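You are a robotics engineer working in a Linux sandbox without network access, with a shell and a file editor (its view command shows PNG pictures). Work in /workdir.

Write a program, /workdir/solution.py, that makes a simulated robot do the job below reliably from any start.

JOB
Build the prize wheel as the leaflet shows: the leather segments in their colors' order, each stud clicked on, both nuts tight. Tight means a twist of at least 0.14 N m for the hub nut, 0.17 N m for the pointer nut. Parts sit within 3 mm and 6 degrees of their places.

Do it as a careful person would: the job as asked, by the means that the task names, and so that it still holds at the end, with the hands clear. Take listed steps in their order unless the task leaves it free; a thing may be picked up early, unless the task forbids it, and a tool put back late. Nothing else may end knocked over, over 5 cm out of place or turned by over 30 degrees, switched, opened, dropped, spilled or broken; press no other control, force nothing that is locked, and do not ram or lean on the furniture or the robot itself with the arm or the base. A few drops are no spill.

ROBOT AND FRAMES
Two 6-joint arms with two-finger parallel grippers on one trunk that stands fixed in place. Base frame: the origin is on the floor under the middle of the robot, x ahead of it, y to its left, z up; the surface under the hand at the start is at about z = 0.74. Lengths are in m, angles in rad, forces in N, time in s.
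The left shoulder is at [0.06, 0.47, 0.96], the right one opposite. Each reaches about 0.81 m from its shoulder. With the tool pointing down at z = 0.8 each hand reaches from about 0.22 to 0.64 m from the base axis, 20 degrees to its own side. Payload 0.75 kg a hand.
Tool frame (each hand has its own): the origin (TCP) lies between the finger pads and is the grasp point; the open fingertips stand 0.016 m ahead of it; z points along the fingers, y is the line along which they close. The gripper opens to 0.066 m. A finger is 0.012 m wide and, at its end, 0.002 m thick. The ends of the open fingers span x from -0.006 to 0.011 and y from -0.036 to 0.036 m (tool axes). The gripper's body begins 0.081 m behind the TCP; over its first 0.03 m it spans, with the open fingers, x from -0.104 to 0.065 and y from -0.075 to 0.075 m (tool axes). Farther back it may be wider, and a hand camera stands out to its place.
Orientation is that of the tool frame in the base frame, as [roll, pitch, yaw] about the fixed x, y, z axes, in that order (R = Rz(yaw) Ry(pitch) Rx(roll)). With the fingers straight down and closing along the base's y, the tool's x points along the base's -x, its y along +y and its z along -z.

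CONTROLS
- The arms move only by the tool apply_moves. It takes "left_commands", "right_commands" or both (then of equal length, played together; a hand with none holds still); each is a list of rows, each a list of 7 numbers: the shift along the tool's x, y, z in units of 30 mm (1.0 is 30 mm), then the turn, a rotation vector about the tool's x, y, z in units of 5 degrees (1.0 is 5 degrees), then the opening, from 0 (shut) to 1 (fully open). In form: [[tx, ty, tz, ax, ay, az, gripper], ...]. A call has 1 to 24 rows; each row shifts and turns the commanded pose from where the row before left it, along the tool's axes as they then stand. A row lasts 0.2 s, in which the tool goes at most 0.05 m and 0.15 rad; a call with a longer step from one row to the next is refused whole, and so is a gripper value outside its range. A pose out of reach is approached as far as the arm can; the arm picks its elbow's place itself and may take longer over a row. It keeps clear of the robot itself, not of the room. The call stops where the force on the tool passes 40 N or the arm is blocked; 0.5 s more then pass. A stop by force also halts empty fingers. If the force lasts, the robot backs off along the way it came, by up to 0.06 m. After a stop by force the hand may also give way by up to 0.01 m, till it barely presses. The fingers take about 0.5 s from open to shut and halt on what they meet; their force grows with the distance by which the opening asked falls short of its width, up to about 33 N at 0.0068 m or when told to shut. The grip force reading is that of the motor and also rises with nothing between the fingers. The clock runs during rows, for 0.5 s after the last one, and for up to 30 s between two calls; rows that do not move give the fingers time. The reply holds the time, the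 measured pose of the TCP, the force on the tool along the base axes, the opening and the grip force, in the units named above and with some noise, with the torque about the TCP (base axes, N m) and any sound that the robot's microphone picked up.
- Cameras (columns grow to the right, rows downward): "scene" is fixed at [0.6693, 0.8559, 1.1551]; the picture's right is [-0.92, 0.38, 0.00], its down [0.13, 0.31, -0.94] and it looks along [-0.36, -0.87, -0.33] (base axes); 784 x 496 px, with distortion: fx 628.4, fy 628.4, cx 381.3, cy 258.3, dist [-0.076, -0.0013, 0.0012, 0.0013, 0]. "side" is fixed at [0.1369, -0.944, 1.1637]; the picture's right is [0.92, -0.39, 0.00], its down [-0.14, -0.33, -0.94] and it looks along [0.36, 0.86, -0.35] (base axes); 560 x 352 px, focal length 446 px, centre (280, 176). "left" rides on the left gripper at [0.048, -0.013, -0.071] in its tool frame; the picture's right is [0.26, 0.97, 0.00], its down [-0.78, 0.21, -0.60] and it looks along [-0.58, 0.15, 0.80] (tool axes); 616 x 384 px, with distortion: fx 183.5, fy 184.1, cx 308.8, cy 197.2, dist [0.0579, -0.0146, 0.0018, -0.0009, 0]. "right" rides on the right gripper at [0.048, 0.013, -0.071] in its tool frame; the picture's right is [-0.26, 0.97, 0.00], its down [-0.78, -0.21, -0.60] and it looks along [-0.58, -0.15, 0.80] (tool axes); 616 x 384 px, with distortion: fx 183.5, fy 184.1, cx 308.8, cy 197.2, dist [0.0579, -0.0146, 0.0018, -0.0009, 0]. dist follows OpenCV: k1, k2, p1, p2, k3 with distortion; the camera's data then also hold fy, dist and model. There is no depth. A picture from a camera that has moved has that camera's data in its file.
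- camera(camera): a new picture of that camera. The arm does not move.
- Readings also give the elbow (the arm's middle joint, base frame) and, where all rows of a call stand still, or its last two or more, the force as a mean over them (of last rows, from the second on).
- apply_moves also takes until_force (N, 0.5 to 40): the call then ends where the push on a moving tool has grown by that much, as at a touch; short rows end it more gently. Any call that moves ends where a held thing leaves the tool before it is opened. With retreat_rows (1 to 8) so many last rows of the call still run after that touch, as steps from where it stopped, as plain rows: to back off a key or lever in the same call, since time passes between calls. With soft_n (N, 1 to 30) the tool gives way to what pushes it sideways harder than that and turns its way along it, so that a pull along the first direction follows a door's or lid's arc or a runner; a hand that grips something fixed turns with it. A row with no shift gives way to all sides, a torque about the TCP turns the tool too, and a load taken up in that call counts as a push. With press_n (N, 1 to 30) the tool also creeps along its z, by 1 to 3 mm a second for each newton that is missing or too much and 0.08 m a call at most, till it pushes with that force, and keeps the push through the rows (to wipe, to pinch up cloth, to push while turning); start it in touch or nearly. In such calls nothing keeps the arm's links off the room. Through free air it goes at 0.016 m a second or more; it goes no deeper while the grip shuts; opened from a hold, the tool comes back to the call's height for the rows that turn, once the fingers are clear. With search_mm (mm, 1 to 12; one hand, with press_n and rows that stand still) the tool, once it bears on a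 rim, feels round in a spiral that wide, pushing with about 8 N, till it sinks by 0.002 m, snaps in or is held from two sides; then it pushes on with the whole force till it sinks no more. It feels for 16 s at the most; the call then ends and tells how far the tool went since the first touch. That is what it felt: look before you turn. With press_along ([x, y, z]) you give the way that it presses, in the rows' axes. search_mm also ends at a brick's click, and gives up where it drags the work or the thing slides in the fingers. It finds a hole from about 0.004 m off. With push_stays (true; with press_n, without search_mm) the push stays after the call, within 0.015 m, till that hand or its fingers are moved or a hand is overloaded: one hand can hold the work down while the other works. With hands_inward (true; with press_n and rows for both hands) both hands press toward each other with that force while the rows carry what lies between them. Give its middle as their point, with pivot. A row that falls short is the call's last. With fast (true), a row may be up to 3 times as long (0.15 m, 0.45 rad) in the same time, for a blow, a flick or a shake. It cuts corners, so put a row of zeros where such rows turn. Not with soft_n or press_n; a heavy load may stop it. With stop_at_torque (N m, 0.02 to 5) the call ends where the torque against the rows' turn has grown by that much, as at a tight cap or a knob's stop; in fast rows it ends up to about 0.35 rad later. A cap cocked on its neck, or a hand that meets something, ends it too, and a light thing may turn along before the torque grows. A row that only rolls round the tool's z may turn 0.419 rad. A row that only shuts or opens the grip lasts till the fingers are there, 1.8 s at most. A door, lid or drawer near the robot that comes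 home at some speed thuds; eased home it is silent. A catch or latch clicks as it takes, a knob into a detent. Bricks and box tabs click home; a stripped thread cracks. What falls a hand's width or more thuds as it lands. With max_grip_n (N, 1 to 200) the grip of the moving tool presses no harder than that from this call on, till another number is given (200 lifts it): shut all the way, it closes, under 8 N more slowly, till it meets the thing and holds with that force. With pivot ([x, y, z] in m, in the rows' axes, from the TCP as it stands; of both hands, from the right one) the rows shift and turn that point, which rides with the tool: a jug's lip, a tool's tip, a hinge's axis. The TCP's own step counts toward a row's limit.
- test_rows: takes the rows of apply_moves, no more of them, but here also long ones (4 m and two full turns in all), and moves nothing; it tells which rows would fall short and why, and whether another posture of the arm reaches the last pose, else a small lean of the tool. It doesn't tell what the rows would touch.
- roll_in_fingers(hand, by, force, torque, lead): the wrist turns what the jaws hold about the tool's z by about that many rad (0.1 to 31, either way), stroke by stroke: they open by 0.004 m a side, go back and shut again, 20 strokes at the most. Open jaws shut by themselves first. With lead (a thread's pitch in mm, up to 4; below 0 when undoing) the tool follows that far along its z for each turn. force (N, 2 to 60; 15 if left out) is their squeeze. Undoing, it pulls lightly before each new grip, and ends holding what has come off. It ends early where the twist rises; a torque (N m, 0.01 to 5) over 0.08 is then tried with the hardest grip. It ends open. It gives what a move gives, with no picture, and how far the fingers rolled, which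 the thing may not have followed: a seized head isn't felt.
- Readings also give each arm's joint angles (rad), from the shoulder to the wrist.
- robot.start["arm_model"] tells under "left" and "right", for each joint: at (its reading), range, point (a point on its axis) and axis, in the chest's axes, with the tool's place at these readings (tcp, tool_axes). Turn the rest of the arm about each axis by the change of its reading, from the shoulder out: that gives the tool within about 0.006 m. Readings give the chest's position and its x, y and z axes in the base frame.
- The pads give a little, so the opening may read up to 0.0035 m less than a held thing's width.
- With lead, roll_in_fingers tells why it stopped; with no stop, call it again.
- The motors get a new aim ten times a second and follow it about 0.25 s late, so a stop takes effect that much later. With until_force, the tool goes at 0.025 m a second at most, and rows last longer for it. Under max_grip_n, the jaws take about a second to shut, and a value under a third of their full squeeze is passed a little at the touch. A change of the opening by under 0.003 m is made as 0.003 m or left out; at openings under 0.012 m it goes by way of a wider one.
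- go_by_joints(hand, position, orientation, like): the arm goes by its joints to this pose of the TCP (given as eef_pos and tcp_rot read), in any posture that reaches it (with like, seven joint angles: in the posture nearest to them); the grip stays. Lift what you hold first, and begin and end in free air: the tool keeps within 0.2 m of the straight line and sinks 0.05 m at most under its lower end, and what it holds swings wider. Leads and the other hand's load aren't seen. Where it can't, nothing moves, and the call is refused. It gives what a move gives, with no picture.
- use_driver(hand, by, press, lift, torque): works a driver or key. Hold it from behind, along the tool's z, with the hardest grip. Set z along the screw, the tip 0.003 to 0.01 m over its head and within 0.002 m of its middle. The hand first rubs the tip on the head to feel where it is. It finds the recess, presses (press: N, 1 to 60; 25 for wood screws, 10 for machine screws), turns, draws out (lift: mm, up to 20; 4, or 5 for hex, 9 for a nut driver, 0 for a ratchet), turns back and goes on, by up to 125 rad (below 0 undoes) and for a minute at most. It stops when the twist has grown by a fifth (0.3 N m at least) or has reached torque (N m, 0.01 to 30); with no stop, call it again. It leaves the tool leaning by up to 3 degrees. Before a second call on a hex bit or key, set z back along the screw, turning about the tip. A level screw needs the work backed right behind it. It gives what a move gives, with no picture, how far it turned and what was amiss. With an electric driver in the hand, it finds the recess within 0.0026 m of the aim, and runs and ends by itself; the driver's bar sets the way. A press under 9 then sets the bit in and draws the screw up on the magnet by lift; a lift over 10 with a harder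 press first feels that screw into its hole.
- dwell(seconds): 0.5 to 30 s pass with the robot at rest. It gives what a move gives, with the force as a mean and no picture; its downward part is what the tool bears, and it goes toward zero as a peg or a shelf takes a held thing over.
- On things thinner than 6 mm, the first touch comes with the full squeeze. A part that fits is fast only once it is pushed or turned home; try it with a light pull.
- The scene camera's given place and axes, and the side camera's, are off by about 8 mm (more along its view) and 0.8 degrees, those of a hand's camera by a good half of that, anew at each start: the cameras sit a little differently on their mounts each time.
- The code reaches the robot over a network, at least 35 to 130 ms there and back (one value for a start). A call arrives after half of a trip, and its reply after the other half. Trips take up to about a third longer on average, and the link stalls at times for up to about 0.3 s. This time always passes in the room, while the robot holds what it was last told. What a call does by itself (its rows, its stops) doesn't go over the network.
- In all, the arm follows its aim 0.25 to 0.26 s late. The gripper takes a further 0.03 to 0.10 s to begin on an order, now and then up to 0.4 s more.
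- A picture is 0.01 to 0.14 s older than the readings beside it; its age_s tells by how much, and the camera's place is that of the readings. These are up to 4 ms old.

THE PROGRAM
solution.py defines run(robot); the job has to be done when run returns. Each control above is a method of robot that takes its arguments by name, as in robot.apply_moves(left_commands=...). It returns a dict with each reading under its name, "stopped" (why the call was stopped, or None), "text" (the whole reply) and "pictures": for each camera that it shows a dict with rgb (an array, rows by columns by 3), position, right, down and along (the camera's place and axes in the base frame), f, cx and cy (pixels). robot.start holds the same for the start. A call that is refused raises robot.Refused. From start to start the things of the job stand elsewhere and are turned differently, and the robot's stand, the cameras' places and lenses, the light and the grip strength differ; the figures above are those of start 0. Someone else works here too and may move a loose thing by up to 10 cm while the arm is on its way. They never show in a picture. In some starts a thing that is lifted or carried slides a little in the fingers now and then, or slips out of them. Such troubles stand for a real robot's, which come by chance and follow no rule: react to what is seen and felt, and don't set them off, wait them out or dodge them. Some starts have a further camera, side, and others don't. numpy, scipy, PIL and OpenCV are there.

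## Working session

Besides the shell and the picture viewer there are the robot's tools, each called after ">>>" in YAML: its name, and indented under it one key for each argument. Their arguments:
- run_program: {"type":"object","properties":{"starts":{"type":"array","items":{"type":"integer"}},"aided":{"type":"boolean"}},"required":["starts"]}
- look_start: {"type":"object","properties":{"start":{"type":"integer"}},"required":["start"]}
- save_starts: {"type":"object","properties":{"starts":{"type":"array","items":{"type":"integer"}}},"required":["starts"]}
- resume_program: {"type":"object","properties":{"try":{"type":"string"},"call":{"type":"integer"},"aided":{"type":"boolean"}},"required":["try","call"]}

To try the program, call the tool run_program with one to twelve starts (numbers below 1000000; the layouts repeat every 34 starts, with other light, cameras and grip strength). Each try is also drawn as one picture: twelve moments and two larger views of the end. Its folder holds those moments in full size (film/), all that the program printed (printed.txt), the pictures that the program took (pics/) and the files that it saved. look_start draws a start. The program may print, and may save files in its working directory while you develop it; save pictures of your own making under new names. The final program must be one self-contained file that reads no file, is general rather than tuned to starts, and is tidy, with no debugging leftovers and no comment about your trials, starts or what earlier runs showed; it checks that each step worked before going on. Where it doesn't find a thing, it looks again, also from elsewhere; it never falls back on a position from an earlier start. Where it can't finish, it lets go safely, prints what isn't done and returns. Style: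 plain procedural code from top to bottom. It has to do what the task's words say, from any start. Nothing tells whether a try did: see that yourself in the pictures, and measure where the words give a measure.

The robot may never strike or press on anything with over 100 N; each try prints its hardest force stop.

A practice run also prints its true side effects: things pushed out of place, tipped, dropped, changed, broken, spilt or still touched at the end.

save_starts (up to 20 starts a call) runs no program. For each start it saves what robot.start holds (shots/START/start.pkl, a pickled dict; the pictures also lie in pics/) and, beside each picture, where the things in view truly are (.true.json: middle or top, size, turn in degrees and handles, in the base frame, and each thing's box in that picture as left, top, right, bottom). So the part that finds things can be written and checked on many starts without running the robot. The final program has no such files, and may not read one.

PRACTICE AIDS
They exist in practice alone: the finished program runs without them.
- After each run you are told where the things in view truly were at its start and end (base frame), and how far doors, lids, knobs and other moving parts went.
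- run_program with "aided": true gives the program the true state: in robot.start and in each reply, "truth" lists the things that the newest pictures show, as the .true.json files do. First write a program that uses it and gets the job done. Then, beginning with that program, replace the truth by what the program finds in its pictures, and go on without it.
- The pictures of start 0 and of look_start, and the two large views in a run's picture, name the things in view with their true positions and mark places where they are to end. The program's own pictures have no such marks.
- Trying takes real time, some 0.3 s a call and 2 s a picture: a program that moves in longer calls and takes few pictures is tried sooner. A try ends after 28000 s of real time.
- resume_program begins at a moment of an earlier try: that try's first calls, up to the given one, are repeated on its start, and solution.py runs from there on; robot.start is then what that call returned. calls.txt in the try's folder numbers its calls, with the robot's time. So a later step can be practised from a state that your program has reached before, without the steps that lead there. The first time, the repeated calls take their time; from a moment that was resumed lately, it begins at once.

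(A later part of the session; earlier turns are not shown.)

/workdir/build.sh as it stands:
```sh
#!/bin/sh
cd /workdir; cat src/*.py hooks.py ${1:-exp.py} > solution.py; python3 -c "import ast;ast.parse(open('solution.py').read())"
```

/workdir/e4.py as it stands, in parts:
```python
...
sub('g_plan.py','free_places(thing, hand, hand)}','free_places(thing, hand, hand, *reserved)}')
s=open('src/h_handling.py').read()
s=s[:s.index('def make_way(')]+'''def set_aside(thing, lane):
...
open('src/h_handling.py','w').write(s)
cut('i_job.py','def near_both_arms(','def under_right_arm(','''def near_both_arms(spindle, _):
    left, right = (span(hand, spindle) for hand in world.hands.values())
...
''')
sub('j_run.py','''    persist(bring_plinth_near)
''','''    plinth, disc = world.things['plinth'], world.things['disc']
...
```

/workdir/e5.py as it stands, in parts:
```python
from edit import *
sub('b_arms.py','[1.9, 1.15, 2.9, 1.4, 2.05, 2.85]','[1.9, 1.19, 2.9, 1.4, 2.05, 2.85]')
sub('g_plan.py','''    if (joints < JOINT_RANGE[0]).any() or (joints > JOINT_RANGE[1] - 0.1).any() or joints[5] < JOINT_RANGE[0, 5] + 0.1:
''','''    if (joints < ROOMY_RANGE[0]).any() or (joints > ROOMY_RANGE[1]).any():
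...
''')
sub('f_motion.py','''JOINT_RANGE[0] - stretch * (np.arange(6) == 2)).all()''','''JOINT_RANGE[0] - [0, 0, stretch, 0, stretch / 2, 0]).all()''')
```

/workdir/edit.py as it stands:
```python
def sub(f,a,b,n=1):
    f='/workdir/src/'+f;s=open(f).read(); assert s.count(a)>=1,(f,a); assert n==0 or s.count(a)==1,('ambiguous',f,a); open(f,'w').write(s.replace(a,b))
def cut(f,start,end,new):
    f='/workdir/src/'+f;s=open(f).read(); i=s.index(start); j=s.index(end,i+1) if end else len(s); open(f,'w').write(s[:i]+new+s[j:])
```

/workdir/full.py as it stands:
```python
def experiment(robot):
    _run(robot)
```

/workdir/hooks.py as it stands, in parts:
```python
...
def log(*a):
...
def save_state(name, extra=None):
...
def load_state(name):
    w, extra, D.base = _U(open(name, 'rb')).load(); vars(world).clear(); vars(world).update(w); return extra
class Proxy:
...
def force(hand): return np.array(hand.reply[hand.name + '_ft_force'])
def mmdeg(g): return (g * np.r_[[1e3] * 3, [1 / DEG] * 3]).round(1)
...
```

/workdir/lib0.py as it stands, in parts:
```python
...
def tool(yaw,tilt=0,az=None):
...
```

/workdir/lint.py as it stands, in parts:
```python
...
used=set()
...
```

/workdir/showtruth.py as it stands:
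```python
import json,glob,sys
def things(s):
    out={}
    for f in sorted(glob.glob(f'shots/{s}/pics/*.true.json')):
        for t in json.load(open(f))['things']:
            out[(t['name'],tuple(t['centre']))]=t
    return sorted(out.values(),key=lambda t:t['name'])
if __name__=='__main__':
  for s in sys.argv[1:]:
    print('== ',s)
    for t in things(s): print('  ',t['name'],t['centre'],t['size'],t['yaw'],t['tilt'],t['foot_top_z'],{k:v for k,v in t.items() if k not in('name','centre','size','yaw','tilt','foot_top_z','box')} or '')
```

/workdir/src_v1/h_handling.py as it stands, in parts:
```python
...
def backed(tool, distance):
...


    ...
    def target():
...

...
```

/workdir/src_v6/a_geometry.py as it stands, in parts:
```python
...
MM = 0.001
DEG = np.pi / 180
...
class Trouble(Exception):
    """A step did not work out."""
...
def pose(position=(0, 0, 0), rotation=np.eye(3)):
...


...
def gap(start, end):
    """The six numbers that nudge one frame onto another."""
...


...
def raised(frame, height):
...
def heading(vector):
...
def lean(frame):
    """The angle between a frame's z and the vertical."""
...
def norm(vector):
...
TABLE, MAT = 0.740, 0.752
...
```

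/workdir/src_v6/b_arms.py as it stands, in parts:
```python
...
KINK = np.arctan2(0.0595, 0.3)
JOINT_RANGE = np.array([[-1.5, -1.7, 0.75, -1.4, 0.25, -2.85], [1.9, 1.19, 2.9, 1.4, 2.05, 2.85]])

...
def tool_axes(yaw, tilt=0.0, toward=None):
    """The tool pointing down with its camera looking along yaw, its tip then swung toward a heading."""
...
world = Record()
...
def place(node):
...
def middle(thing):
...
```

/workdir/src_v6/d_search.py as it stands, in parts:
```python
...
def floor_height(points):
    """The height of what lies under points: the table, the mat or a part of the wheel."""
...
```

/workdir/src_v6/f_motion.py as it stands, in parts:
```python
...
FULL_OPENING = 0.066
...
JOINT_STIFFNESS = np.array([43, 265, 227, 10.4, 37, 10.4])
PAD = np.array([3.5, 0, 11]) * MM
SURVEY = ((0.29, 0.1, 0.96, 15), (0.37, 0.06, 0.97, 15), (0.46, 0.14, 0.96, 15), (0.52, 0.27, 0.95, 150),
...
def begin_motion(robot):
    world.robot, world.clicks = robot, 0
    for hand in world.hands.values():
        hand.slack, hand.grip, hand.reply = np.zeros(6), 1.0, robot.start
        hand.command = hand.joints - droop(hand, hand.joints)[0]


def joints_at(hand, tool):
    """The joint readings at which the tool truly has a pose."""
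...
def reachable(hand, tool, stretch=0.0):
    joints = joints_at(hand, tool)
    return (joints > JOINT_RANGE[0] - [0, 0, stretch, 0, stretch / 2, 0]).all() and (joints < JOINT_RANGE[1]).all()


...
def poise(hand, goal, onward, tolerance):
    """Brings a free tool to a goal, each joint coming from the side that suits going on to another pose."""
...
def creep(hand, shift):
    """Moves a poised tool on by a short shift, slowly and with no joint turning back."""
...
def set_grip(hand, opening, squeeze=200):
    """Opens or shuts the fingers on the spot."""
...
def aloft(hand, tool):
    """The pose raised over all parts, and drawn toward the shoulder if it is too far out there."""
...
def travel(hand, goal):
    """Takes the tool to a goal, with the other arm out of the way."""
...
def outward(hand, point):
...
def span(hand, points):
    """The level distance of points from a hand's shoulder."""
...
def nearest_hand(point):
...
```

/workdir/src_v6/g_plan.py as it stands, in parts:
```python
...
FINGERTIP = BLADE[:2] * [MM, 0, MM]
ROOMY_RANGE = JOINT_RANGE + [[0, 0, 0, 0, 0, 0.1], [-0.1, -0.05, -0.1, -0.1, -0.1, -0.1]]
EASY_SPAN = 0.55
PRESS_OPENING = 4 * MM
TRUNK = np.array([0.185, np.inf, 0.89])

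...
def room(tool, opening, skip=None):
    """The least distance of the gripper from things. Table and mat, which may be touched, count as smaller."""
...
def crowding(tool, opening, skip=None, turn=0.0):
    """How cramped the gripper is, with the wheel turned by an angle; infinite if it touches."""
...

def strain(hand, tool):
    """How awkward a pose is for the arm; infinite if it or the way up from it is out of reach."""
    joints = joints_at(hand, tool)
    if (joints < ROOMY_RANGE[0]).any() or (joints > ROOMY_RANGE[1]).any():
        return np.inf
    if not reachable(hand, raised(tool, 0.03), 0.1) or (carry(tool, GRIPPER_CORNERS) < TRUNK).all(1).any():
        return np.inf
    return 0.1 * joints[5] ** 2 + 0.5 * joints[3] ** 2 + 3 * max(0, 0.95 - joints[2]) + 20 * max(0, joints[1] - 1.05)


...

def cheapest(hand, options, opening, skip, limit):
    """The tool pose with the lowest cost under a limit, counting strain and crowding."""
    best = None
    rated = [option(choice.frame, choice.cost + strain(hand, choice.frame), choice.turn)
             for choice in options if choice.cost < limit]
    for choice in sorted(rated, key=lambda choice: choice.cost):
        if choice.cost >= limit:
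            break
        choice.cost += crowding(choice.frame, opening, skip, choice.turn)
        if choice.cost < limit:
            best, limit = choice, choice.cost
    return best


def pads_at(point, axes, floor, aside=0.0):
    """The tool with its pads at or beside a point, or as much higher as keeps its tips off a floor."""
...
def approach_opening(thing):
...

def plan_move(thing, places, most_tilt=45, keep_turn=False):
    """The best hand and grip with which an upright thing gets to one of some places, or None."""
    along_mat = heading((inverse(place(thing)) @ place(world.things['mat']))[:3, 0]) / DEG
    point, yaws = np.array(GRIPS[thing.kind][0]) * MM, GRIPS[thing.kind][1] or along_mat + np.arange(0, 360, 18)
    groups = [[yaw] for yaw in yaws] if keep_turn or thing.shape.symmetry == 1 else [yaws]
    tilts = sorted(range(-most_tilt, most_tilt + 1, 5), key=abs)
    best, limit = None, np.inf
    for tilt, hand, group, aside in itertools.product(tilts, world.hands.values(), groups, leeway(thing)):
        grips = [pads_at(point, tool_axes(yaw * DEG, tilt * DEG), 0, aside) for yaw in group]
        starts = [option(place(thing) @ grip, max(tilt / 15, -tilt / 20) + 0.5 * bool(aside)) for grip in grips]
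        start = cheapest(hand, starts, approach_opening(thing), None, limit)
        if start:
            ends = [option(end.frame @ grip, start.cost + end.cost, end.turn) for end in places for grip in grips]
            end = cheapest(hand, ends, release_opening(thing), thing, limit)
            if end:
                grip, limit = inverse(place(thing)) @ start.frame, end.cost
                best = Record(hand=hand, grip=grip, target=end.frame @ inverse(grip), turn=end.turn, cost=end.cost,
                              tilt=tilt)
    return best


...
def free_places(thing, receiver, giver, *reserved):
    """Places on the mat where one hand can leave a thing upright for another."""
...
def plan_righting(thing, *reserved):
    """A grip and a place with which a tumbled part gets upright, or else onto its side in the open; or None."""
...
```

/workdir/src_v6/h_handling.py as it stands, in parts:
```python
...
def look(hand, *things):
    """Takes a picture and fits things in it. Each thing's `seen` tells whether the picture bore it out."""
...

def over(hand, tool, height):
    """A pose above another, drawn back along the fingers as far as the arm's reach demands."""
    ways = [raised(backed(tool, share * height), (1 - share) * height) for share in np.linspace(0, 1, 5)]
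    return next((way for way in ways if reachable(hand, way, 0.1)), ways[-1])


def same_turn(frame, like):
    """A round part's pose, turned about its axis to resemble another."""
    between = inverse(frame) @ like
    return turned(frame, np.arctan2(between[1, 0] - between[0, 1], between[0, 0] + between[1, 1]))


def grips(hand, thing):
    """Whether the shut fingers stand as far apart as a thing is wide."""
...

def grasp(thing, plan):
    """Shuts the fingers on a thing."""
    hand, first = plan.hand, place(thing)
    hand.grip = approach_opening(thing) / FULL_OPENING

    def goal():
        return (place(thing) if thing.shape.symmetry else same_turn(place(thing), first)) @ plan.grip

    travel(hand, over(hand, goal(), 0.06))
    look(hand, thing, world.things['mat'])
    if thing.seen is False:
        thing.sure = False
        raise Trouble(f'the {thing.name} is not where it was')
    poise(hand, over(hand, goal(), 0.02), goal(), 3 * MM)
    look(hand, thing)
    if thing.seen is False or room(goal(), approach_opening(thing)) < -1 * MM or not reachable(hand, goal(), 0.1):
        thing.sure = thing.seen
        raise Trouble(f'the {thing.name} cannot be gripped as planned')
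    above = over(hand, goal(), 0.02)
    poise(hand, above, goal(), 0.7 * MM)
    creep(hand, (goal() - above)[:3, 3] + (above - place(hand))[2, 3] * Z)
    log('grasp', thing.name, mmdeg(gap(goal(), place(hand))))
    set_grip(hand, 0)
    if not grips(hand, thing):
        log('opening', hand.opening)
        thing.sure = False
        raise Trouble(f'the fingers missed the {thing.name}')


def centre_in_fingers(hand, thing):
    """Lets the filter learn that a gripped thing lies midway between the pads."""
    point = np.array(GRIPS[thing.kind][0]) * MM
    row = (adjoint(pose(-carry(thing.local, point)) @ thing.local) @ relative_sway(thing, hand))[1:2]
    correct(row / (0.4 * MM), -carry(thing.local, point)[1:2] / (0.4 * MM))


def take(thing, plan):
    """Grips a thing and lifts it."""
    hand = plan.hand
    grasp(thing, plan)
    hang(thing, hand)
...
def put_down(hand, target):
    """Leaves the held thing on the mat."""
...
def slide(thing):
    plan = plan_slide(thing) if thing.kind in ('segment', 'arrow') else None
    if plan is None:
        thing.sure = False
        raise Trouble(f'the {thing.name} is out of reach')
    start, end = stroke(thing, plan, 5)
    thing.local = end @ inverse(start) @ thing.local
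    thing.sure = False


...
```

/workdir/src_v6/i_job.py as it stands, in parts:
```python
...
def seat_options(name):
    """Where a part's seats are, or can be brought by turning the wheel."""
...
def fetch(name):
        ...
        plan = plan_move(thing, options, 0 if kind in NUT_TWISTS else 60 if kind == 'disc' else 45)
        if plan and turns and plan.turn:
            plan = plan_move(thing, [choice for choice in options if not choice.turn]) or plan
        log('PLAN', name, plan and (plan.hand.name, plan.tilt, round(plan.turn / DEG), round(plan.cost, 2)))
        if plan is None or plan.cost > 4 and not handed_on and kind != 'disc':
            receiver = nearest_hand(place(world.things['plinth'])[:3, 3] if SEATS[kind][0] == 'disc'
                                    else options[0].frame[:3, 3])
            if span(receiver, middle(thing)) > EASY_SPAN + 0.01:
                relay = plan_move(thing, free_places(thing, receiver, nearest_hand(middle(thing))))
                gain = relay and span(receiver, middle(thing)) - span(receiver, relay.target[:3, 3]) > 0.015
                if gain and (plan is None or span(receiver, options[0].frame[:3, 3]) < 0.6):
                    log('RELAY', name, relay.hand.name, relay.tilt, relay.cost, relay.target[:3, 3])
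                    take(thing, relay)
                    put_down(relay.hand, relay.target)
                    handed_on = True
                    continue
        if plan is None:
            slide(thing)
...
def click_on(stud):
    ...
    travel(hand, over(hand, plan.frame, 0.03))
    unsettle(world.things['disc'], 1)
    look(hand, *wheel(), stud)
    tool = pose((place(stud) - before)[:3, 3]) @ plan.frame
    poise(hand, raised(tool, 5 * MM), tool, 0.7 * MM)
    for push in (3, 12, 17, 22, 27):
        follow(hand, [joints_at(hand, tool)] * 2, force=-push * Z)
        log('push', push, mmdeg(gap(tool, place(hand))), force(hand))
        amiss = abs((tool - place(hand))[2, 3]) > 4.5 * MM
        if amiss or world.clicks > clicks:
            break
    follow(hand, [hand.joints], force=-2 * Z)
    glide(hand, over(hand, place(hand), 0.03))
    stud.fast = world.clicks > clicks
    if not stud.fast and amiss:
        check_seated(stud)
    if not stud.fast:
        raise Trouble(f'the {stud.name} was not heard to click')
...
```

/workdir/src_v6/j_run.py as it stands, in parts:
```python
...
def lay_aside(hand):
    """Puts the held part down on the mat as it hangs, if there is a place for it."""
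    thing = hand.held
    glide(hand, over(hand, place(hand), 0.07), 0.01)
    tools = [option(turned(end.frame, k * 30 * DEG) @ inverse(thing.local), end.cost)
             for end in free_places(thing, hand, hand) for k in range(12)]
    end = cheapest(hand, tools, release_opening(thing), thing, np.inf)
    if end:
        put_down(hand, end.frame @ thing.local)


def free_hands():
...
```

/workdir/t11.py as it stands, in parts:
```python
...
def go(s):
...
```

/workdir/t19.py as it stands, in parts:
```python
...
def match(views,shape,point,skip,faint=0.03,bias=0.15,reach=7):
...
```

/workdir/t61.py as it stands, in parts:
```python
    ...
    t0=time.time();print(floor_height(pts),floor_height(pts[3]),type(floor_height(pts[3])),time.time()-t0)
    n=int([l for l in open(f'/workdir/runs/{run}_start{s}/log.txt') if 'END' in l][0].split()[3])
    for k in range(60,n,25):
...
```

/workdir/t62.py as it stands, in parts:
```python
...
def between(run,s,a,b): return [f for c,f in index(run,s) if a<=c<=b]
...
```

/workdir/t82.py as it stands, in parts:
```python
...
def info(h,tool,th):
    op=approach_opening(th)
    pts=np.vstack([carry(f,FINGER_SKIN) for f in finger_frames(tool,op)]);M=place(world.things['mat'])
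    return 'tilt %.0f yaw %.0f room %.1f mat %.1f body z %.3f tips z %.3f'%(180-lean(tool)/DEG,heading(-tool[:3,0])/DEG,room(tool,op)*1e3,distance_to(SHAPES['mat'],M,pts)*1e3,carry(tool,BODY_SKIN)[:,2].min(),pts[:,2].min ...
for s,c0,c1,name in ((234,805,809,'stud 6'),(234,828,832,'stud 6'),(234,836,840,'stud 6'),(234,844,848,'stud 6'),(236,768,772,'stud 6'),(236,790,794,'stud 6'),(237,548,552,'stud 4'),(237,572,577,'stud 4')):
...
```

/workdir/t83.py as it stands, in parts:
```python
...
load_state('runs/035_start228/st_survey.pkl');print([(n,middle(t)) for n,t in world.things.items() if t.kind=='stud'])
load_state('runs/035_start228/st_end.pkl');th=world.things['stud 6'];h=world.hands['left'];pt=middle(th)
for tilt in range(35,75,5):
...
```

```bash
cd /workdir && python3 - <<'E'
from edit import *
# joint ranges
sub('b_arms.py',"JOINT_RANGE = np.array([[-1.5, -1.7, 0.75, -1.4, 0.25, -2.85], [1.9, 1.19, 2.9, 1.4, 2.05, 2.85]])",
 "JOINT_RANGE = np.array([[-1.5, -1.7, 0.75, -1.55, 0.25, -2.85], [1.9, 1.19, 2.9, 1.55, 2.05, 2.85]])")
sub('f_motion.py',"""    joints = joints_at(hand, tool)
    return (joints > JOINT_RANGE[0] - [0, 0, stretch, 0, stretch / 2, 0]).all() and (joints < JOINT_RANGE[1]).all()
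""","""    \"\"\"Whether the joints allow a pose, with the arm straighter than is good for it by some radians.\"\"\"
    joints, (low, high) = joints_at(hand, tool), JOINT_RANGE + stretch * STRETCH
    return (joints > low).all() and (joints < high).all()
""")
sub('f_motion.py',"PAD = np.array","STRETCH = np.array([[0, 0, -1, 0, -0.7, 0], [0, 0.2, 0, 0, 0, 0]])\nPAD = np.array")
sub('f_motion.py',"    world.robot, world.clicks = robot, 0\n","    world.robot, world.clicks, world.failed_grips = robot, 0, []\n")
sub('g_plan.py',"ROOMY_RANGE = JOINT_RANGE + [[0, 0, 0, 0, 0, 0.1], [-0.1, -0.05, -0.1, -0.1, -0.1, -0.1]]\n",
 "ROOMY_RANGE = JOINT_RANGE + [[0, 0, 0, 0.25, 0, 0.1], [-0.1, -0.05, -0.1, -0.25, -0.1, -0.1]]\n"
 "UTMOST_RANGE = ROOMY_RANGE + 0.05 * STRETCH + [[0] * 6, [0, 0.035, 0, 0, 0, 0]]\n")
sub('g_plan.py',"def strain(hand, tool):","def strain(hand, tool, bounds=ROOMY_RANGE):")
sub('g_plan.py',"    if (joints < ROOMY_RANGE[0]).any() or (joints > ROOMY_RANGE[1]).any():","    if (joints < bounds[0]).any() or (joints > bounds[1]).any():")
sub('g_plan.py','''def cheapest(hand, options, opening, skip, limit):
    """The tool pose with the lowest cost under a limit, counting strain and crowding."""''','''def failures_at(tool):
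    """How often a grip has failed at about this pose."""
    return sum(norm(gap(tool, failed) / np.repeat([0.012, 0.15], 3)) < 1 for failed in world.failed_grips)


def cheapest(hand, options, opening, skip, limit, bounds=ROOMY_RANGE):
    """The tool pose with the lowest cost under a limit, counting strain, crowding and failed grips."""''')
sub('g_plan.py',"choice.cost + strain(hand, choice.frame), choice.turn)","choice.cost + strain(hand, choice.frame, bounds), choice.turn)")
sub('g_plan.py',"        choice.cost += crowding(choice.frame, opening, skip, choice.turn)\n","        choice.cost += crowding(choice.frame, opening, skip, choice.turn) + 1.5 * failures_at(choice.frame)\n")
sub('g_plan.py',"def plan_move(thing, places, most_tilt=45, keep_turn=False):","def plan_move(thing, places, most_tilt=45, keep_turn=False, bounds=ROOMY_RANGE):")
sub('g_plan.py',"        start = cheapest(hand, starts, approach_opening(thing), None, limit)\n","        start = cheapest(hand, starts, approach_opening(thing), None, limit, bounds)\n")
cut('h_handling.py','def over(hand, tool, height):','def same_turn','''def ways_over(tool, height):
    """Poses short of another, from straight above it to drawn back along the fingers."""
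    return [raised(backed(tool, share * height), (1 - share) * height) for share in np.linspace(0, 1, 5)]


def over(hand, tool, height):
    """A pose above another, drawn back along the fingers as far as the arm's reach demands."""
    ways = ways_over(tool, height)
    return next((way for way in ways if reachable(hand, way, 0.1)), ways[-1])


def way_in(hand, tool, opening):
    """The pose from which the open fingers come to a grip most freely."""
    def merit(start):
        shift = (start - tool)[:3, 3]
        rooms = [min(room(pose(share * shift) @ tool, opening), 5 * MM) for share in (0.2, 0.4, 0.7, 1)]
        return reachable(hand, start, 0.1), sum(rooms) - 0.1 * norm(shift[:2])
    return max(reversed(ways_over(tool, 0.02)), key=merit)


''')
cut('h_handling.py','def grasp(thing, plan):','def centre_in_fingers','''def grasp(thing, plan):
    """Shuts the fingers on a thing."""
    hand, first, opening = plan.hand, place(thing), approach_opening(thing)
    hand.grip = opening / FULL_OPENING

    def goal():
        return (place(thing) if thing.shape.symmetry else same_turn(place(thing), first)) @ plan.grip

    def short_by():
        return (place(hand) - goal())[2, 3]

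    world.failed_grips.append(goal())
    travel(hand, over(hand, goal(), 0.06))
    look(hand, thing, world.things['mat'])
    if thing.seen is False:
        thing.sure = False
        raise Trouble(f'the {thing.name} is not where it was')
    poise(hand, way_in(hand, goal(), opening), goal(), 3 * MM)
    look(hand, thing)
    if thing.seen is False or room(goal(), opening) < -1 * MM or not reachable(hand, goal(), 0.1):
        thing.sure = thing.seen
        log('plan fails', thing.seen, room(goal(), opening), joints_at(hand, goal()))
        raise Trouble(f'the {thing.name} cannot be gripped as planned')
    above = way_in(hand, goal(), opening)
    poise(hand, above, goal(), 0.7 * MM)
    creep(hand, (goal() - above)[:3, 3] + (above - place(hand))[2, 3] * Z)
    log('grasp', thing.name, mmdeg(gap(goal(), place(hand))), 'short %.1f' % (short_by() * 1e3), 'way', ((above - goal())[:3, 3] * 1e3).round())
    if short_by() > 3.5 * MM:
        creep(hand, (1 * MM - short_by()) * Z)
        log('on', 'short %.1f' % (short_by() * 1e3), force(hand))
    if short_by() > 4 * MM:
        thing.sure = False
        raise Trouble(f'the fingers are held up beside the {thing.name}')
    set_grip(hand, 0)
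    if not grips(hand, thing):
        log('opening', hand.opening)
        thing.sure = False
        raise Trouble(f'the fingers missed the {thing.name}')
    world.failed_grips.pop()


''')
sub('i_job.py',"""                relay = plan_move(thing, free_places(thing, receiver, nearest_hand(middle(thing))))
""","""                places = free_places(thing, receiver, nearest_hand(middle(thing)))
                relay = plan_move(thing, places)
                if not (plan or relay or kind in FLAT):
                    relay = plan_move(thing, places, 50, bounds=UTMOST_RANGE)
""")
sub('h_handling.py',"if thing.kind in ('segment', 'arrow') else None","if thing.kind in FLAT else None")
sub('g_plan.py',"EASY_SPAN = 0.55\n","EASY_SPAN = 0.55\nFLAT = ('segment', 'arrow')\n")
sub('i_job.py',"        amiss = abs((tool - place(hand))[2, 3]) > 4.5 * MM\n","        amiss = not -3.5 * MM < (place(hand) - tool)[2, 3] < 7 * MM\n")
sub('j_run.py',"        put_down(hand, end.frame @ thing.local)\n","        put_down(hand, end.frame @ thing.local)\n        thing.sure = False\n")
E
./build.sh full.py && python3 lint.py 2>&1 | grep -v "unused local"; cat dev.py; cat t62.py; ls runs/035_start234/*.pkl | grep st_ ; grep -n "TROUBLE\|PLAN stud 6\|RIGHT\|grasp stud 6" runs/035_start234/log.txt | tail -30
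```

```text
unused ['CUBE', 'load_state', 'os', 'run']
import os,glob,pickle,sys
os.environ['OMP_NUM_THREADS']='1';os.environ['OPENBLAS_NUM_THREADS']='1'
exec(compile(''.join(open(f).read() for f in sorted(glob.glob('/workdir/src/*.py'))+['/workdir/hooks.py']),'core','exec'))
cv2.setNumThreads(1)
from camutil import grid,save
np.set_printoptions(precision=3,suppress=True,linewidth=200)
START0=pickle.load(open('/workdir/shots/0/start.pkl','rb'))
def overlay(view,bodies,k=2,others=None,col=(0,255,0),im=None,gamma=1):
    if im is None: im=cv2.resize((255*(view.rgb.clip(0,255)/255)**gamma).astype(np.uint8),None,fx=k,fy=k,interpolation=cv2.INTER_CUBIC)
    for i,(shape,frame) in enumerate(bodies):
        p,_,_=visible_edges(view,shape,frame,bodies[:i]+bodies[i+1:] if others is None else others)
        for u in project(view,carry(frame,p)):
            a=np.round((u+0.5)*k-0.5).astype(int)
            if 0<=a[1]<im.shape[0] and 0<=a[0]<im.shape[1]: im[a[1],a[0]]=col
    return im
def logview(l):
    h=world.hands[l['cam']];h.opening=l['r'][l['cam']+'_grip_width'];return make_view(h,l['pic'])
def truth_err(T,quiet=False):
    out=[]
    for t in T:
        w=t['name'].split();n=w[0] if 'segment' in w else w[-1]
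        c=[x for k,x in world.things.items() if k.split()[0]==n]
        if not c: out.append(n+':MISSING');continue
        th=min(c,key=lambda x:norm(carry(place(x),x.shape.middle)-t['centre']));F=place(th);e=(carry(F,th.shape.middle)-t['centre'])*1e3
        out.append('%s(%.0f %.0f %.0f%s)'%(n,*e,' t%.0f/%d'%(lean(F)/DEG,t['tilt']) if t['tilt'] or lean(F)>2*DEG else ''))
    return ' '.join(out)
def scene(view,k=1,**kw):
    enter(view);b=blockers(view);return overlay(view,b,k,**kw)
RUNS25=[137,139,140,141,146,148,153,157,159,162,166,167]
def load25(s):
    D.robot=None
    views,low,close,studs,shift=load_state(f'/workdir/runs/025_start{s}/data.pkl')
    for v in views+low+[v for c in close for v in c[2]]: v.rgb=v.rgb.astype(np.float32)
    return views,low,close,studs,shift
def crop_at(v,point,k=3,half=24,bodies=(),gamma=0.8):
    enter(v);C=inverse(place(v.hand.camera));u=project(v,carry(C,point)).round().astype(int)
    im=overlay(v,[(s,C@F) for s,F in bodies],k,others=blockers(v,[t for t in world.things.values() if t.kind=='stud']),gamma=gamma)
    im=np.pad(im,((half*k,half*k),(half*k,half*k),(0,0)))
    if not (0<=u[0]<616 and 0<=u[1]<384): return np.zeros((2*half*k,2*half*k,3),np.uint8)
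    return im[u[1]*k:(u[1]+2*half)*k,u[0]*k:(u[0]+2*half)*k].copy()
from t44 import *
import re
def snaps(run,s):
    out=[]
    for f in sorted(glob.glob(f'/workdir/runs/{run}_start{s}/snap*.pkl')):
        out.append(f)
    return out
def index(run,s):
    fn=f'/tmp/index_{run}_{s}.pkl'
    if not os.path.exists(fn):
        I=[]
        for f in snaps(run,s):
            load_state(f);I.append((D.base,f))
        pickle.dump(I,open(fn,'wb'))
    return pickle.load(open(fn,'rb'))
def between(run,s,a,b): return [f for c,f in index(run,s) if a<=c<=b]
if __name__=='__main__':
    for s,a,b in ((218,582,675),(218,695,800),(218,870,970),(219,702,804),(219,825,900),(223,406,546),(223,1264,1435),(226,679,781),(227,977,1126)):
        o=''
        for f in between('031',s,a,b)[::3]:
            hn,pic,T=load_state(f);h=world.hands[hn];th=h.held
            if not th: continue
            studs=[t for t in T if 'stud' in t['name'] and t['centre'][2]>0.822];disc=[t for t in T if 'disc' in t['name']]
            if not studs or not disc: o+=' -';continue
            e=((np.array(studs[0]['centre'])-disc[0]['centre'])-(middle(th)-middle(world.things['disc'])))*1e3
            o+=' (%.0f %.0f %.0f t%d/%.0f)'%(*e,studs[0]['tilt'],lean(place(th))/DEG)
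        print(s,a,o)
runs/035_start234/st_black.pkl
runs/035_start234/st_black_held.pkl
runs/035_start234/st_blue.pkl
runs/035_start234/st_blue_held.pkl
runs/035_start234/st_bush.pkl
runs/035_start234/st_bush_held.pkl
runs/035_start234/st_cream.pkl
runs/035_start234/st_cream_held.pkl
runs/035_start234/st_disc.pkl
runs/035_start234/st_disc_held.pkl
runs/035_start234/st_end.pkl
runs/035_start234/st_green.pkl
runs/035_start234/st_green_held.pkl
runs/035_start234/st_red.pkl
runs/035_start234/st_red_held.pkl
runs/035_start234/st_stud 1.pkl
runs/035_start234/st_stud 1_held.pkl
runs/035_start234/st_stud 2.pkl
runs/035_start234/st_stud 2_held.pkl
runs/035_start234/st_stud 3.pkl
runs/035_start234/st_stud 3_held.pkl
runs/035_start234/st_stud 4.pkl
runs/035_start234/st_stud 4_held.pkl
runs/035_start234/st_stud 5.pkl
runs/035_start234/st_stud 5_held.pkl
runs/035_start234/st_survey.pkl
runs/035_start234/st_yellow.pkl
runs/035_start234/st_yellow_held.pkl
538:[571 874] RIGHT stud 3 left 5.551752777395024 25.008613070374068
603:[644 997] RIGHT stud 4 left 3.6250260355519694 14.985770289193026
748:[805 1285] RIGHT stud 6 left 5.779306458184958 23.973971246123273
756:[814 1303] grasp stud 6 [-3.9 -1.6 -7.5  0.1 -1.3 -0.2]
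759:[815 1304] TROUBLE the fingers missed the stud 6
778:[828 1329] RIGHT stud 6 left 4.674293815594885 15.431498494992773
784:[832 1340] TROUBLE the stud 6 cannot be gripped as planned
785:[832 1340] RIGHT stud 6 left 4.740995146847425 15.819773175457602
791:[836 1348] TROUBLE the stud 6 cannot be gripped as planned
792:[836 1348] RIGHT stud 6 left 4.784606789315384 16.15645008831195
798:[840 1356] TROUBLE the stud 6 cannot be gripped as planned
799:[840 1356] RIGHT stud 6 left 4.79760232357668 16.315854841592277
805:[844 1363] TROUBLE the stud 6 cannot be gripped as planned
806:[844 1363] RIGHT stud 6 left 4.7157288356200855 21.42668518653422
817:[851 1375] TROUBLE the left arm was stopped in row 6 (left hand): the force on the tool passed its limit at 47 N (the readings are from after the stop); the commanded pose is now the measured one
818:[851 1375] RIGHT stud 6 left 4.7178755480277825 21.50504725235129
833:[860 1390] TROUBLE the left arm was stopped in row 5 (left hand): the force on the tool passed its limit at 43 N (the readings are from after the stop); the commanded pose is now the measured one
```

```bash
cd /workdir && python3 - <<'E'
from edit import *
cut('h_handling.py','def way_in(','def same_turn','''def way_in(hand, tool, opening):
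    """The pose from which the open fingers come to a grip most freely."""
    def merit(start):
        shift = (start - tool)[:3, 3]
        rooms = [min(room(pose(share * shift) @ tool, opening), 5 * MM) for share in (0.2, 0.4, 0.7, 1)]
        return sum(rooms) - 0.1 * norm(shift[:2])
    ways = ways_over(tool, 0.02)
    return max([way for way in ways if reachable(hand, way, 0.1)] or ways[-1:], key=merit)


''')
E
sed -i 's/vars(world).clear(); vars(world).update(w); return extra/vars(world).clear(); world.failed_grips = []; vars(world).update(w); return extra/' hooks.py
cat > t84.py <<'E'
from t62 import *
import time
load_state('runs/035_start228/st_end.pkl');th=world.things['stud 6'];L,R=world.hands['left'],world.hands['right']
print(middle(th),floor_height(middle(th)),lean(place(th))/DEG,span(L,middle(th)))
print(UTMOST_RANGE)
for rec in (L,R):
    pl=free_places(th,rec,L);print([p.frame[:2,3] for p in pl])
    t=time.time();p=plan_move(th,pl,50,bounds=UTMOST_RANGE);print(time.time()-t)
    if p:
        g=place(th)@p.grip;print(p.tilt,p.cost,p.target[:3,3],joints_at(L,g),joints_at(L,p.target@p.grip),room(g,approach_opening(th)))
        w=way_in(L,g,approach_opening(th));print((w-g)[:3,3],joints_at(L,w),joints_at(L,over(L,g,0.06)),(over(L,g,0.06)-g)[:3,3],joints_at(L,aloft(L,g)))
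for run,s,c,n in (('035',234,813,'stud 6'),('035',234,836,'stud 6'),('035',234,849,'stud 6'),('035',237,None,'stud 4'),('035',236,None,'stud 6')):
    if c is None:
        l=[l for l in open(f'runs/{run}_start{s}/log.txt') if 'grasp '+n in l][0];c=int(l[1:].split()[0])
    f=between(run,s,c-8,c)[-1];load_state(f);th=world.things[n];h=nearest_hand(middle(th))
    p=plan_righting(th) if lean(place(th))>0.5 else plan_move(th,seat_options(n))
    for k in range(4):
        g=place(th)@p.grip;t=time.time();w=way_in(p.hand,g,approach_opening(th))
        print(s,c,k,'cost %.2f'%p.cost,'tilt %.0f'%(np.arccos(-g[2,2])/DEG),'room',room(g,approach_opening(th)),'way',((w-g)[:3,3]*1e3).round(),joints_at(p.hand,g),'%.2f'%(time.time()-t))
        world.failed_grips.append(g);p=plan_righting(th) if lean(place(th))>0.5 else plan_move(th,seat_options(n))
E
python3 t84.py
```

```text
[0.672 0.066 0.76 ] 0.752 0.006250904730755271 0.7330212942704284
[[-1.5   -1.7    0.7   -1.3    0.215 -2.75 ]
 [ 1.8    1.185  2.8    1.3    1.95   2.75 ]]
[array([0.52, 0.17]), array([0.54, 0.21]), array([0.47, 0.11]), array([0.56, 0.25]), array([0.52, 0.24])]
0.6693508625030518
50 7.4968225952197995 [0.54  0.21  0.752] [ 0.593  1.159  0.856  0.089  0.245 -0.184] [ 0.222  1.027  1.134  0.863  1.269 -2.116] 0.0037736072369853324
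[0.   0.   0.02] [ 0.593  1.115  0.874  0.076  0.271 -0.171] [ 0.593  1.038  0.889  0.054  0.332 -0.147] [0.   0.   0.06] [ 0.594  0.943  0.855  0.027  0.46  -0.117]
[array([ 0.41, -0.24]), array([ 0.45, -0.24]), array([ 0.49, -0.24]), array([ 0.43, -0.27]), array([ 0.39, -0.27])]
0.6541268825531006
234 813 0 cost 5.71 tilt 20 room 0.004479495601299149 way [-3. -0. 19.] [ 0.86   0.339  2.427 -1.1    0.291  1.916] 0.05
234 813 1 cost 7.21 tilt 20 room 0.004479495601299149 way [-3. -0. 19.] [ 0.86   0.339  2.427 -1.1    0.291  1.916] 0.05
234 813 2 cost 8.71 tilt 20 room 0.004479495601299149 way [-3. -0. 19.] [ 0.86   0.339  2.427 -1.1    0.291  1.916] 0.05
234 813 3 cost 10.21 tilt 20 room 0.004479495601299149 way [-3. -0. 19.] [ 0.86   0.339  2.427 -1.1    0.291  1.916] 0.05
234 836 0 cost 4.76 tilt 20 room 0.003939633082713806 way [-5. -0. 19.] [ 0.87   0.349  2.413 -1.078  0.302  1.921] 0.05
234 836 1 cost 5.71 tilt 10 room 0.00334742820861908 way [-3. -0. 20.] [ 0.776  0.355  2.327 -0.395  0.345  1.167] 0.04
234 836 2 cost 6.26 tilt 20 room 0.003939633082713806 way [-5. -0. 19.] [ 0.87   0.349  2.413 -1.078  0.302  1.921] 0.05
234 836 3 cost 7.21 tilt 10 room 0.00334742820861908 way [-3. -0. 20.] [ 0.776  0.355  2.327 -0.395  0.345  1.167] 0.05
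234 849 0 cost 4.71 tilt 20 room 0.004317758470366001 way [-3. -0. 19.] [ 0.868  0.347  2.416 -1.089  0.295  1.914] 0.05
234 849 1 cost 5.63 tilt 10 room 0.0037422570030906377 way [-3. -0. 20.] [ 0.775  0.354  2.329 -0.392  0.341  1.146] 0.05
234 849 2 cost 6.21 tilt 20 room 0.004317758470366001 way [-3. -0. 19.] [ 0.868  0.347  2.416 -1.089  0.295  1.914] 0.05
234 849 3 cost 7.13 tilt 10 room 0.0037422570030906377 way [-3. -0. 20.] [ 0.775  0.354  2.329 -0.392  0.341  1.146] 0.05
237 560 0 cost 5.88 tilt 20 room 0.004145187693979896 way [-3.  0. 19.] [ 0.928  0.371  2.345 -0.962  0.319  1.804] 0.07
237 560 1 cost 7.38 tilt 20 room 0.004145187693979896 way [-3.  0. 19.] [ 0.928  0.371  2.345 -0.962  0.319  1.804] 0.07
237 560 2 cost 8.88 tilt 20 room 0.004145187693979896 way [-3.  0. 19.] [ 0.928  0.371  2.345 -0.962  0.319  1.804] 0.07
237 560 3 cost 10.38 tilt 20 room 0.004145187693979896 way [-3.  0. 19.] [ 0.928  0.371  2.345 -0.962  0.319  1.804] 0.07
236 780 0 cost 5.60 tilt 25 room 0.004543366938843468 way [-2.  0. 20.] [ 1.021  0.405  2.321 -1.166  0.388  1.996] 0.10
236 780 1 cost 7.10 tilt 25 room 0.004543366938843468 way [-2.  0. 20.] [ 1.021  0.405  2.321 -1.166  0.388  1.996] 0.05
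236 780 2 cost 8.60 tilt 25 room 0.004543366938843468 way [-2.  0. 20.] [ 1.021  0.405  2.321 -1.166  0.388  1.996] 0.09
236 780 3 cost 10.10 tilt 25 room 0.004543366938843468 way [-2.  0. 20.] [ 1.021  0.405  2.321 -1.166  0.388  1.996] 0.10
```

```bash
cd /workdir && python3 - <<'E'
from edit import *
cut('h_handling.py','def way_in(','def same_turn','''def way_in(hand, tool, opening):
    """The pose from which the open fingers come to a grip most freely."""
    def merit(start):
        shift = (start - tool)[:3, 3]
        rooms = [min(room(pose(share * shift) @ tool, opening), 8 * MM) for share in (0.2, 0.35, 0.5, 1)]
        return sum(rooms) - 0.3 * norm(shift[:2])
    ways = ways_over(tool, 0.02)
    slanted = [pose(aside * MM * np.cross(tool[:3, 1], Z)) @ ways[0] for aside in (-9, -5, 5, 9)]
    return max([way for way in ways + slanted if reachable(hand, way, 0.1)] or ways[-1:], key=merit)


''')
E
python3 t84.py | cut -c1-150 | tail -20
cat > t85.py <<'E'
from t62 import *
# way_in for all grasps of run 035
for s in (228,229,230,231,232,233,235,236,224,225):
    o=[]
    for l in open(f'runs/035_start{s}/log.txt'):
        m=re.match(r'\[(\d+) \d+\] grasp (.*) \[',l)
        if not m: continue
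        c=int(m.group(1));f=between('035',s,c-12,c)
        if not f: continue
        hn,_,_=load_state(f[-1]);h=world.hands[hn];th=world.things[m.group(2)]
        g=raised(place(h),-0.02);w=way_in(h,g,approach_opening(th));d=norm((w-g)[:2,3])*1e3
        if d>0.5: o.append('%s:%.0f(room %.1f)'%(th.name,d,room(g,approach_opening(th))*1e3))
    print(s,' '.join(o))
E
python3 t85.py
```

```text
234 813 0 cost 5.71 tilt 20 room 0.004479495601299149 way [-5. -0. 19.] [ 0.86   0.339  2.427 -1.1    0.291  1.916] 0.04
234 813 1 cost 7.21 tilt 20 room 0.004479495601299149 way [-5. -0. 19.] [ 0.86   0.339  2.427 -1.1    0.291  1.916] 0.04
234 813 2 cost 8.71 tilt 20 room 0.004479495601299149 way [-5. -0. 19.] [ 0.86   0.339  2.427 -1.1    0.291  1.916] 0.05
234 813 3 cost 10.21 tilt 20 room 0.004479495601299149 way [-5. -0. 19.] [ 0.86   0.339  2.427 -1.1    0.291  1.916] 0.04
234 836 0 cost 4.76 tilt 20 room 0.003939633082713806 way [-7. -0. 19.] [ 0.87   0.349  2.413 -1.078  0.302  1.921] 0.05
234 836 1 cost 5.71 tilt 10 room 0.00334742820861908 way [-9. -0. 20.] [ 0.776  0.355  2.327 -0.395  0.345  1.167] 0.05
234 836 2 cost 6.26 tilt 20 room 0.003939633082713806 way [-7. -0. 19.] [ 0.87   0.349  2.413 -1.078  0.302  1.921] 0.05
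234 836 3 cost 7.21 tilt 10 room 0.00334742820861908 way [-9. -0. 20.] [ 0.776  0.355  2.327 -0.395  0.345  1.167] 0.05
234 849 0 cost 4.71 tilt 20 room 0.004317758470366001 way [-7. -0. 19.] [ 0.868  0.347  2.416 -1.089  0.295  1.914] 0.05
234 849 1 cost 5.63 tilt 10 room 0.0037422570030906377 way [-3. -0. 20.] [ 0.775  0.354  2.329 -0.392  0.341  1.146] 0.07
234 849 2 cost 6.21 tilt 20 room 0.004317758470366001 way [-7. -0. 19.] [ 0.868  0.347  2.416 -1.089  0.295  1.914] 0.07
234 849 3 cost 7.13 tilt 10 room 0.0037422570030906377 way [-3. -0. 20.] [ 0.775  0.354  2.329 -0.392  0.341  1.146] 0.07
237 560 0 cost 5.88 tilt 20 room 0.004145187693979896 way [-7.  0. 19.] [ 0.928  0.371  2.345 -0.962  0.319  1.804] 0.08
237 560 1 cost 7.38 tilt 20 room 0.004145187693979896 way [-7.  0. 19.] [ 0.928  0.371  2.345 -0.962  0.319  1.804] 0.08
237 560 2 cost 8.88 tilt 20 room 0.004145187693979896 way [-7.  0. 19.] [ 0.928  0.371  2.345 -0.962  0.319  1.804] 0.12
237 560 3 cost 10.38 tilt 20 room 0.004145187693979896 way [-7.  0. 19.] [ 0.928  0.371  2.345 -0.962  0.319  1.804] 0.13
236 780 0 cost 5.60 tilt 25 room 0.004543366938843468 way [-9.  0. 20.] [ 1.021  0.405  2.321 -1.166  0.388  1.996] 0.17
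236 780 1 cost 7.10 tilt 25 room 0.004543366938843468 way [-9.  0. 20.] [ 1.021  0.405  2.321 -1.166  0.388  1.996] 0.17
236 780 2 cost 8.60 tilt 25 room 0.004543366938843468 way [-9.  0. 20.] [ 1.021  0.405  2.321 -1.166  0.388  1.996] 0.17
236 780 3 cost 10.10 tilt 25 room 0.004543366938843468 way [-9.  0. 20.] [ 1.021  0.405  2.321 -1.166  0.388  1.996] 0.16
228 plinth:2(room 6.3)
229 
230 yellow:6(room 4.9) stud 5:2(room 5.3)
231 
232 
233 stud 6:5(room 3.9)
235 stud 6:5(room 3.9)
236 
224 stud 5:6(room 4.0)
225 stud 4:5(room 3.1) stud 6:9(room 1.6)
```

```bash
cd /workdir && ./build.sh full.py && python3 lint.py 2>&1 | grep -v "unused local"; timeout 550 python3 t11.py runs/035_start228/st_survey.pkl runs/035_start234/st_survey.pkl 0 11 9 3
```

```text
unused ['CUBE', 'load_state', 'os', 'run']
runs/035_start228/st_survey.pkl [49s] ASIDE stud 2 left 2.0 [0.41 0.05 0.75] DRAG right 5 [-0.05  0.02] span 0.690 bus:l35/4.1 dis:l35/2.5 blu:r0/1.1 cre:r-10/2.5 red:r-25@-30/5.9 Dr red:r-25/4.9 gre:r-5/2.4 bla:r0/1.5 yel:r45@30/6.9 RELAY yellow right -45 4.22 [ 0.58 -0.44  0.75] yel:r0/1.4 stu1:l15/2.4 stu2:r20/2.7 stu3:l-30/3.3 stu4:r25/2.9 stu5:l-30/3.3 stu6:- FAIL noslide stud 6
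runs/035_start234/st_survey.pkl [63s] span 0.657 bus:l-25/3.3 dis:l25/2.0 blu:r0/1.3 cre:r0/1.5 red:r0/1.6 gre:r5/1.7 bla:r0@90/2.9 Dr Dr bla:r0/1.4 yel:r0@-150/3.1 Dr Dr Dr yel:r0/1.3 stu1:l10/1.9 stu2:l20/2.5 stu3:l15/3.0 stu4:l5@-105/3.6 Dr Dr stu4:l5/2.1 stu5:l10@-60/3.4 Dr stu5:l10/2.1 stu6:l10@-60/4.4 RELAY stud 6 left 0 4.48 [0.34 0.   0.75] stu6:r5/1.7 DRAG right 0 [-0.05 -0.14] cov:r45/6.0 RELAY cover left 5 1.32 [ 0.37 -0.02  0.75] cov:r0/0.0 Dr hub:- RELAY hub nut left 0 1.23 [ 0.36 -0.01  0.75] hub:r0/0.0 pos:r-35/2.9 arr:- RELAY arrow left 30 3.64 [ 0.37 -0.03  0.75] arr:r0/0.6 poi:- RELAY pointer nut left 0 1.15 [ 0.36 -0.01  0.75] poi:r0/0.0
0 [46s] span 0.658 bus:l-25/3.4 dis:l25/2.0 blu:r0/1.3 cre:r0/1.2 red:r0/1.6 gre:r0@60/2.9 Dr gre:r0/1.7 bla:r0@60/2.4 Dr bla:r0/1.2 yel:- SLIDE 69mm -35 yel:r15@30/3.2 Dr yel:r15/2.2 stu1:l10/1.9 stu2:l15/2.4 stu3:l10@60/3.1 Dr stu3:l10/1.9 stu4:l10@60/3.1 Dr stu4:l10/1.9 stu5:l10@60/3.1 Dr stu5:l10/1.9 stu6:l10@60/3.1 Dr stu6:l10/1.9 DRAG right 0 [-0.05 -0.13] cov:r45/4.5 RELAY cover left 5 1.28 [ 0.37 -0.02  0.75] cov:r0/0.0 Dr Dr Dr hub:- RELAY hub nut left 0 1.13 [ 0.36 -0.01  0.75] hub:r0/0.0 pos:r-35/2.9 arr:- RELAY arrow left 30 4.06 [ 0.37 -0.03  0.75] arr:r0/0.5 poi:- RELAY pointer nut left 0 1.13 [ 0.36 -0.01  0.75] poi:r0/0.0
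11 [63s] DRAG right 20 [0.   0.02] span 0.694 bus:l40/4.5 dis:l-40/3.2 blu:r0/1.6 cre:r5/2.2 red:r0@105/3.2 Dr Dr red:r0/1.6 gre:r10/3.0 bla:r0@105/3.1 Dr Dr bla:r0/1.6 yel:r15/2.4 stu1:l-20/2.9 stu2:l-25/3.2 stu3:l-35/3.8 RIGHT stud 4 left 3.36 10.0 stu4:l20@90/4.0 Dr Dr stu4:l20/2.6 stu5:l-40/3.9 stu6:l20@120/4.3 Dr Dr stu6:l20/2.7 DRAG right 20 [ 0.   -0.15] cov:r45/4.3 RELAY cover left 25 5.5 [ 0.43 -0.06  0.75] cov:r0/0.0 Dr hub:- RELAY hub nut left 20 4.69 [ 0.42 -0.06  0.75] hub:r0/0.0 pos:r-40/2.8 arr:- RELAY arrow left 30 6.53 [ 0.44 -0.08  0.75] arr:r0/0.3 poi:- RELAY pointer nut left -25 4.99 [ 0.43 -0.06  0.75] poi:r0/0.0
9 [42s] DRAG right 0 [-0.05  0.01] span 0.685 bus:r15/2.1 dis:l-35/2.8 blu:r0/1.2 cre:r0/1.8 red:r0/1.6 gre:r0/1.5 bla:r0/1.2 yel:r0/1.5 stu1:l15/2.5 stu2:l-20/3.1 stu3:l-35/3.6 stu4:r15/2.2 stu5:l20@-75/3.9 Dr stu5:l20/2.5 stu6:l20@-60/3.8 Dr stu6:l20/2.5 cov:r15/1.2 Dr Dr hub:- RELAY hub nut left 0 1.48 [ 0.36 -0.01  0.75] hub:r0/0.0 pos:r0/0.1 arr:- SLIDE 72mm 35 arr:r15/1.5 poi:- RELAY pointer nut left 0 0.47 [0.32 0.01 0.75] poi:r0/0.0
3 [4s] span 0.581 bus:l5/1.3 dis:l5/0.5 blu:r0/2.1 cre:r15/2.9 red:r-20@150/5.0 Dl Dl Dl red:r-20/3.2 gre:r10/2.4 bla:r0@105/3.6 Dl Dl bla:r0/2.0 yel:- SLIDE 38mm -35 yel:- SLIDE 18mm -35 yel:- FAIL noslide yellow
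```

```bash
cd /workdir && cat > t86.py <<'E'
import t11
from t11 import *
import t54
print(go('runs/035_start228/st_survey.pkl'))
th=world.things['stud 6'];L,R=world.hands['left'],world.hands['right']
print(middle(th),floor_height(middle(th)),lean(place(th))/DEG,span(L,middle(th)),span(R,middle(th)))
rec=nearest_hand(place(world.things['plinth'])[:3,3]);print(rec.name)
pl=free_places(th,rec,L);print([(p.frame[:2,3],p.cost) for p in pl])
pt=middle(th)
for tilt in range(40,60,5):
    for dy in (-9,0,9):
        tool=pads_at(pt-1*MM*Z,tool_axes(outward(L,pt)+dy*DEG,tilt*DEG),MAT);print(tilt,joints_at(L,tool),strain(L,tool,UTMOST_RANGE),room(tool,approach_opening(th)))
print(go('3'))
th=world.things['yellow'];print(middle(th),heading(place(th)[:3,0])/DEG,span(L,middle(th)),span(world.hands['right'],middle(th)),floor_height(middle(th)))
save_state('/tmp/st3.pkl')
E
python3 t86.py; cat t54.py | head -40
```

```text
runs/035_start228/st_survey.pkl [51s] ASIDE stud 2 left 2.0 [0.41 0.05 0.75] DRAG right 5 [-0.05  0.02] span 0.690 bus:l35/4.1 dis:l35/2.5 blu:r0/1.1 cre:r-10/2.5 red:r-25@-30/5.9 Dr red:r-25/4.9 gre:r-5/2.4 bla:r0/1.5 yel:r45@30/6.9 RELAY yellow right -45 4.22 [ 0.58 -0.44  0.75] yel:r0/1.4 stu1:l15/2.4 stu2:r20/2.7 stu3:l-30/3.3 stu4:r25/2.9 stu5:l-30/3.3 stu6:- FAIL noslide stud 6
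[0.675 0.064 0.76 ] 0.752 0.0 0.7369267263439425 0.8144820440009712
right
[(array([ 0.41, -0.24]), np.float64(5.638189418670024)), (array([ 0.45, -0.24]), np.float64(5.957649750746597)), (array([ 0.49, -0.24]), np.float64(6.312937871598629)), (array([ 0.43, -0.27]), np.float64(6.375349772884865)), (array([ 0.39, -0.27]), np.float64(6.583074182787321))]
40 [ 0.571  1.301  0.47   0.132  0.677 -0.306] inf 0.005988455878901185
40 [ 0.606  1.28   0.513 -0.062  0.638 -0.009] inf 0.005988473378071853
40 [ 0.641  1.304  0.465 -0.253  0.682  0.286] inf 0.005988439720351908
45 [ 0.567  1.214  0.69   0.237  0.466 -0.414] inf 0.005988447667360182
45 [ 0.606  1.2    0.718 -0.066  0.425 -0.004] inf 0.00598846511367624
45 [ 0.645  1.215  0.687 -0.365  0.471  0.401] inf 0.005988431606598683
50 [ 0.563  1.173  0.823  0.432  0.305 -0.61 ] 2.962218114701265 0.005988439428194166
50 [ 0.606  1.161  0.848 -0.075  0.248  0.005] 2.525552793225293 0.003819373244316193
50 [ 0.649  1.174  0.82  -0.567  0.312  0.605] 3.0705938543417375 0.0033856221264941255
55 [ 0.559  1.153  0.917  0.868  0.187 -1.047] inf 0.005988431224107867
55 [ 0.606  1.142  0.941 -0.112  0.086  0.042] inf -0.005714334370358516
55 [ 0.654  1.155  0.914 -1.003  0.198  1.04 ] inf -0.006289289932388508
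3 [3s] span 0.581 bus:l5/1.3 dis:l5/0.5 blu:r0/2.1 cre:r15/2.9 red:r-20@150/5.0 Dl Dl Dl red:r-20/3.2 gre:r10/2.4 bla:r0@105/3.6 Dl Dl bla:r0/2.0 yel:- SLIDE 38mm -35 yel:- SLIDE 18mm -35 yel:- FAIL noslide yellow
[ 0.653 -0.363  0.747] 117.00000000000003 1.0227908662398644 0.6024996442160317 0.74
from t44 import *
def topview(extra=(),k=1.2):
    im=np.full((int(700*k),int(1200*k),3),(215,180,130),np.uint8)
    px=lambda p:(np.c_[600-p[:,1]*1e3,850-p[:,0]*1e3]*k).astype(np.int32)
    C={'mat':(130,150,180),'plinth':(60,70,80),'disc':(140,90,40),'blue':(0,0,255),'cream':(255,240,200),'red':(255,0,0),'green':(0,160,0),'black':(0,0,0),'yellow':(255,230,0),'arrow':(255,120,0),'post':(100,60,20),'hub nut':(30,30,30),'cover':(200,200,200),'bush':(255,255,255)}
    for n,t in sorted(world.things.items(),key=lambda x:(x[0]!='mat',place(x[1])[2,3])):
        cv2.fillConvexPoly(im,cv2.convexHull(px(carry(place(t),t.shape.points))),C.get(n,(200,170,0)))
    m=place(world.things['mat'])[:3,3];cv2.polylines(im,[px(m+np.array([[0.165,0.25,0],[0.165,-0.25,0]]))],False,(255,255,255),3)
    for h in world.hands.values():
        for r in (0.575,0.72): cv2.circle(im,tuple(px(h.shoulder[None,:3,3])[0].tolist()),int(r*1e3*k),(90,90,90),1)
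    for P in extra: cv2.polylines(im,[cv2.convexHull(px(P))],True,(255,0,255),1)
    return im
if __name__=='__main__':
    ims=[]
    for f in ('028_start206','029_start256','028_start207'):
        load_state(f'runs/{f}/st_end.pkl' if '207' not in f else f'runs/{f}/st_black.pkl');ims.append(topview(k=0.8))
    hn,pic,T=load_state(sorted(glob.glob('runs/028_start206/snap*'))[-1]);ims.append(cv2.resize(pic['rgb'],None,fx=1.45,fy=1.45))
    save('v/a.png',grid(ims,2))
```

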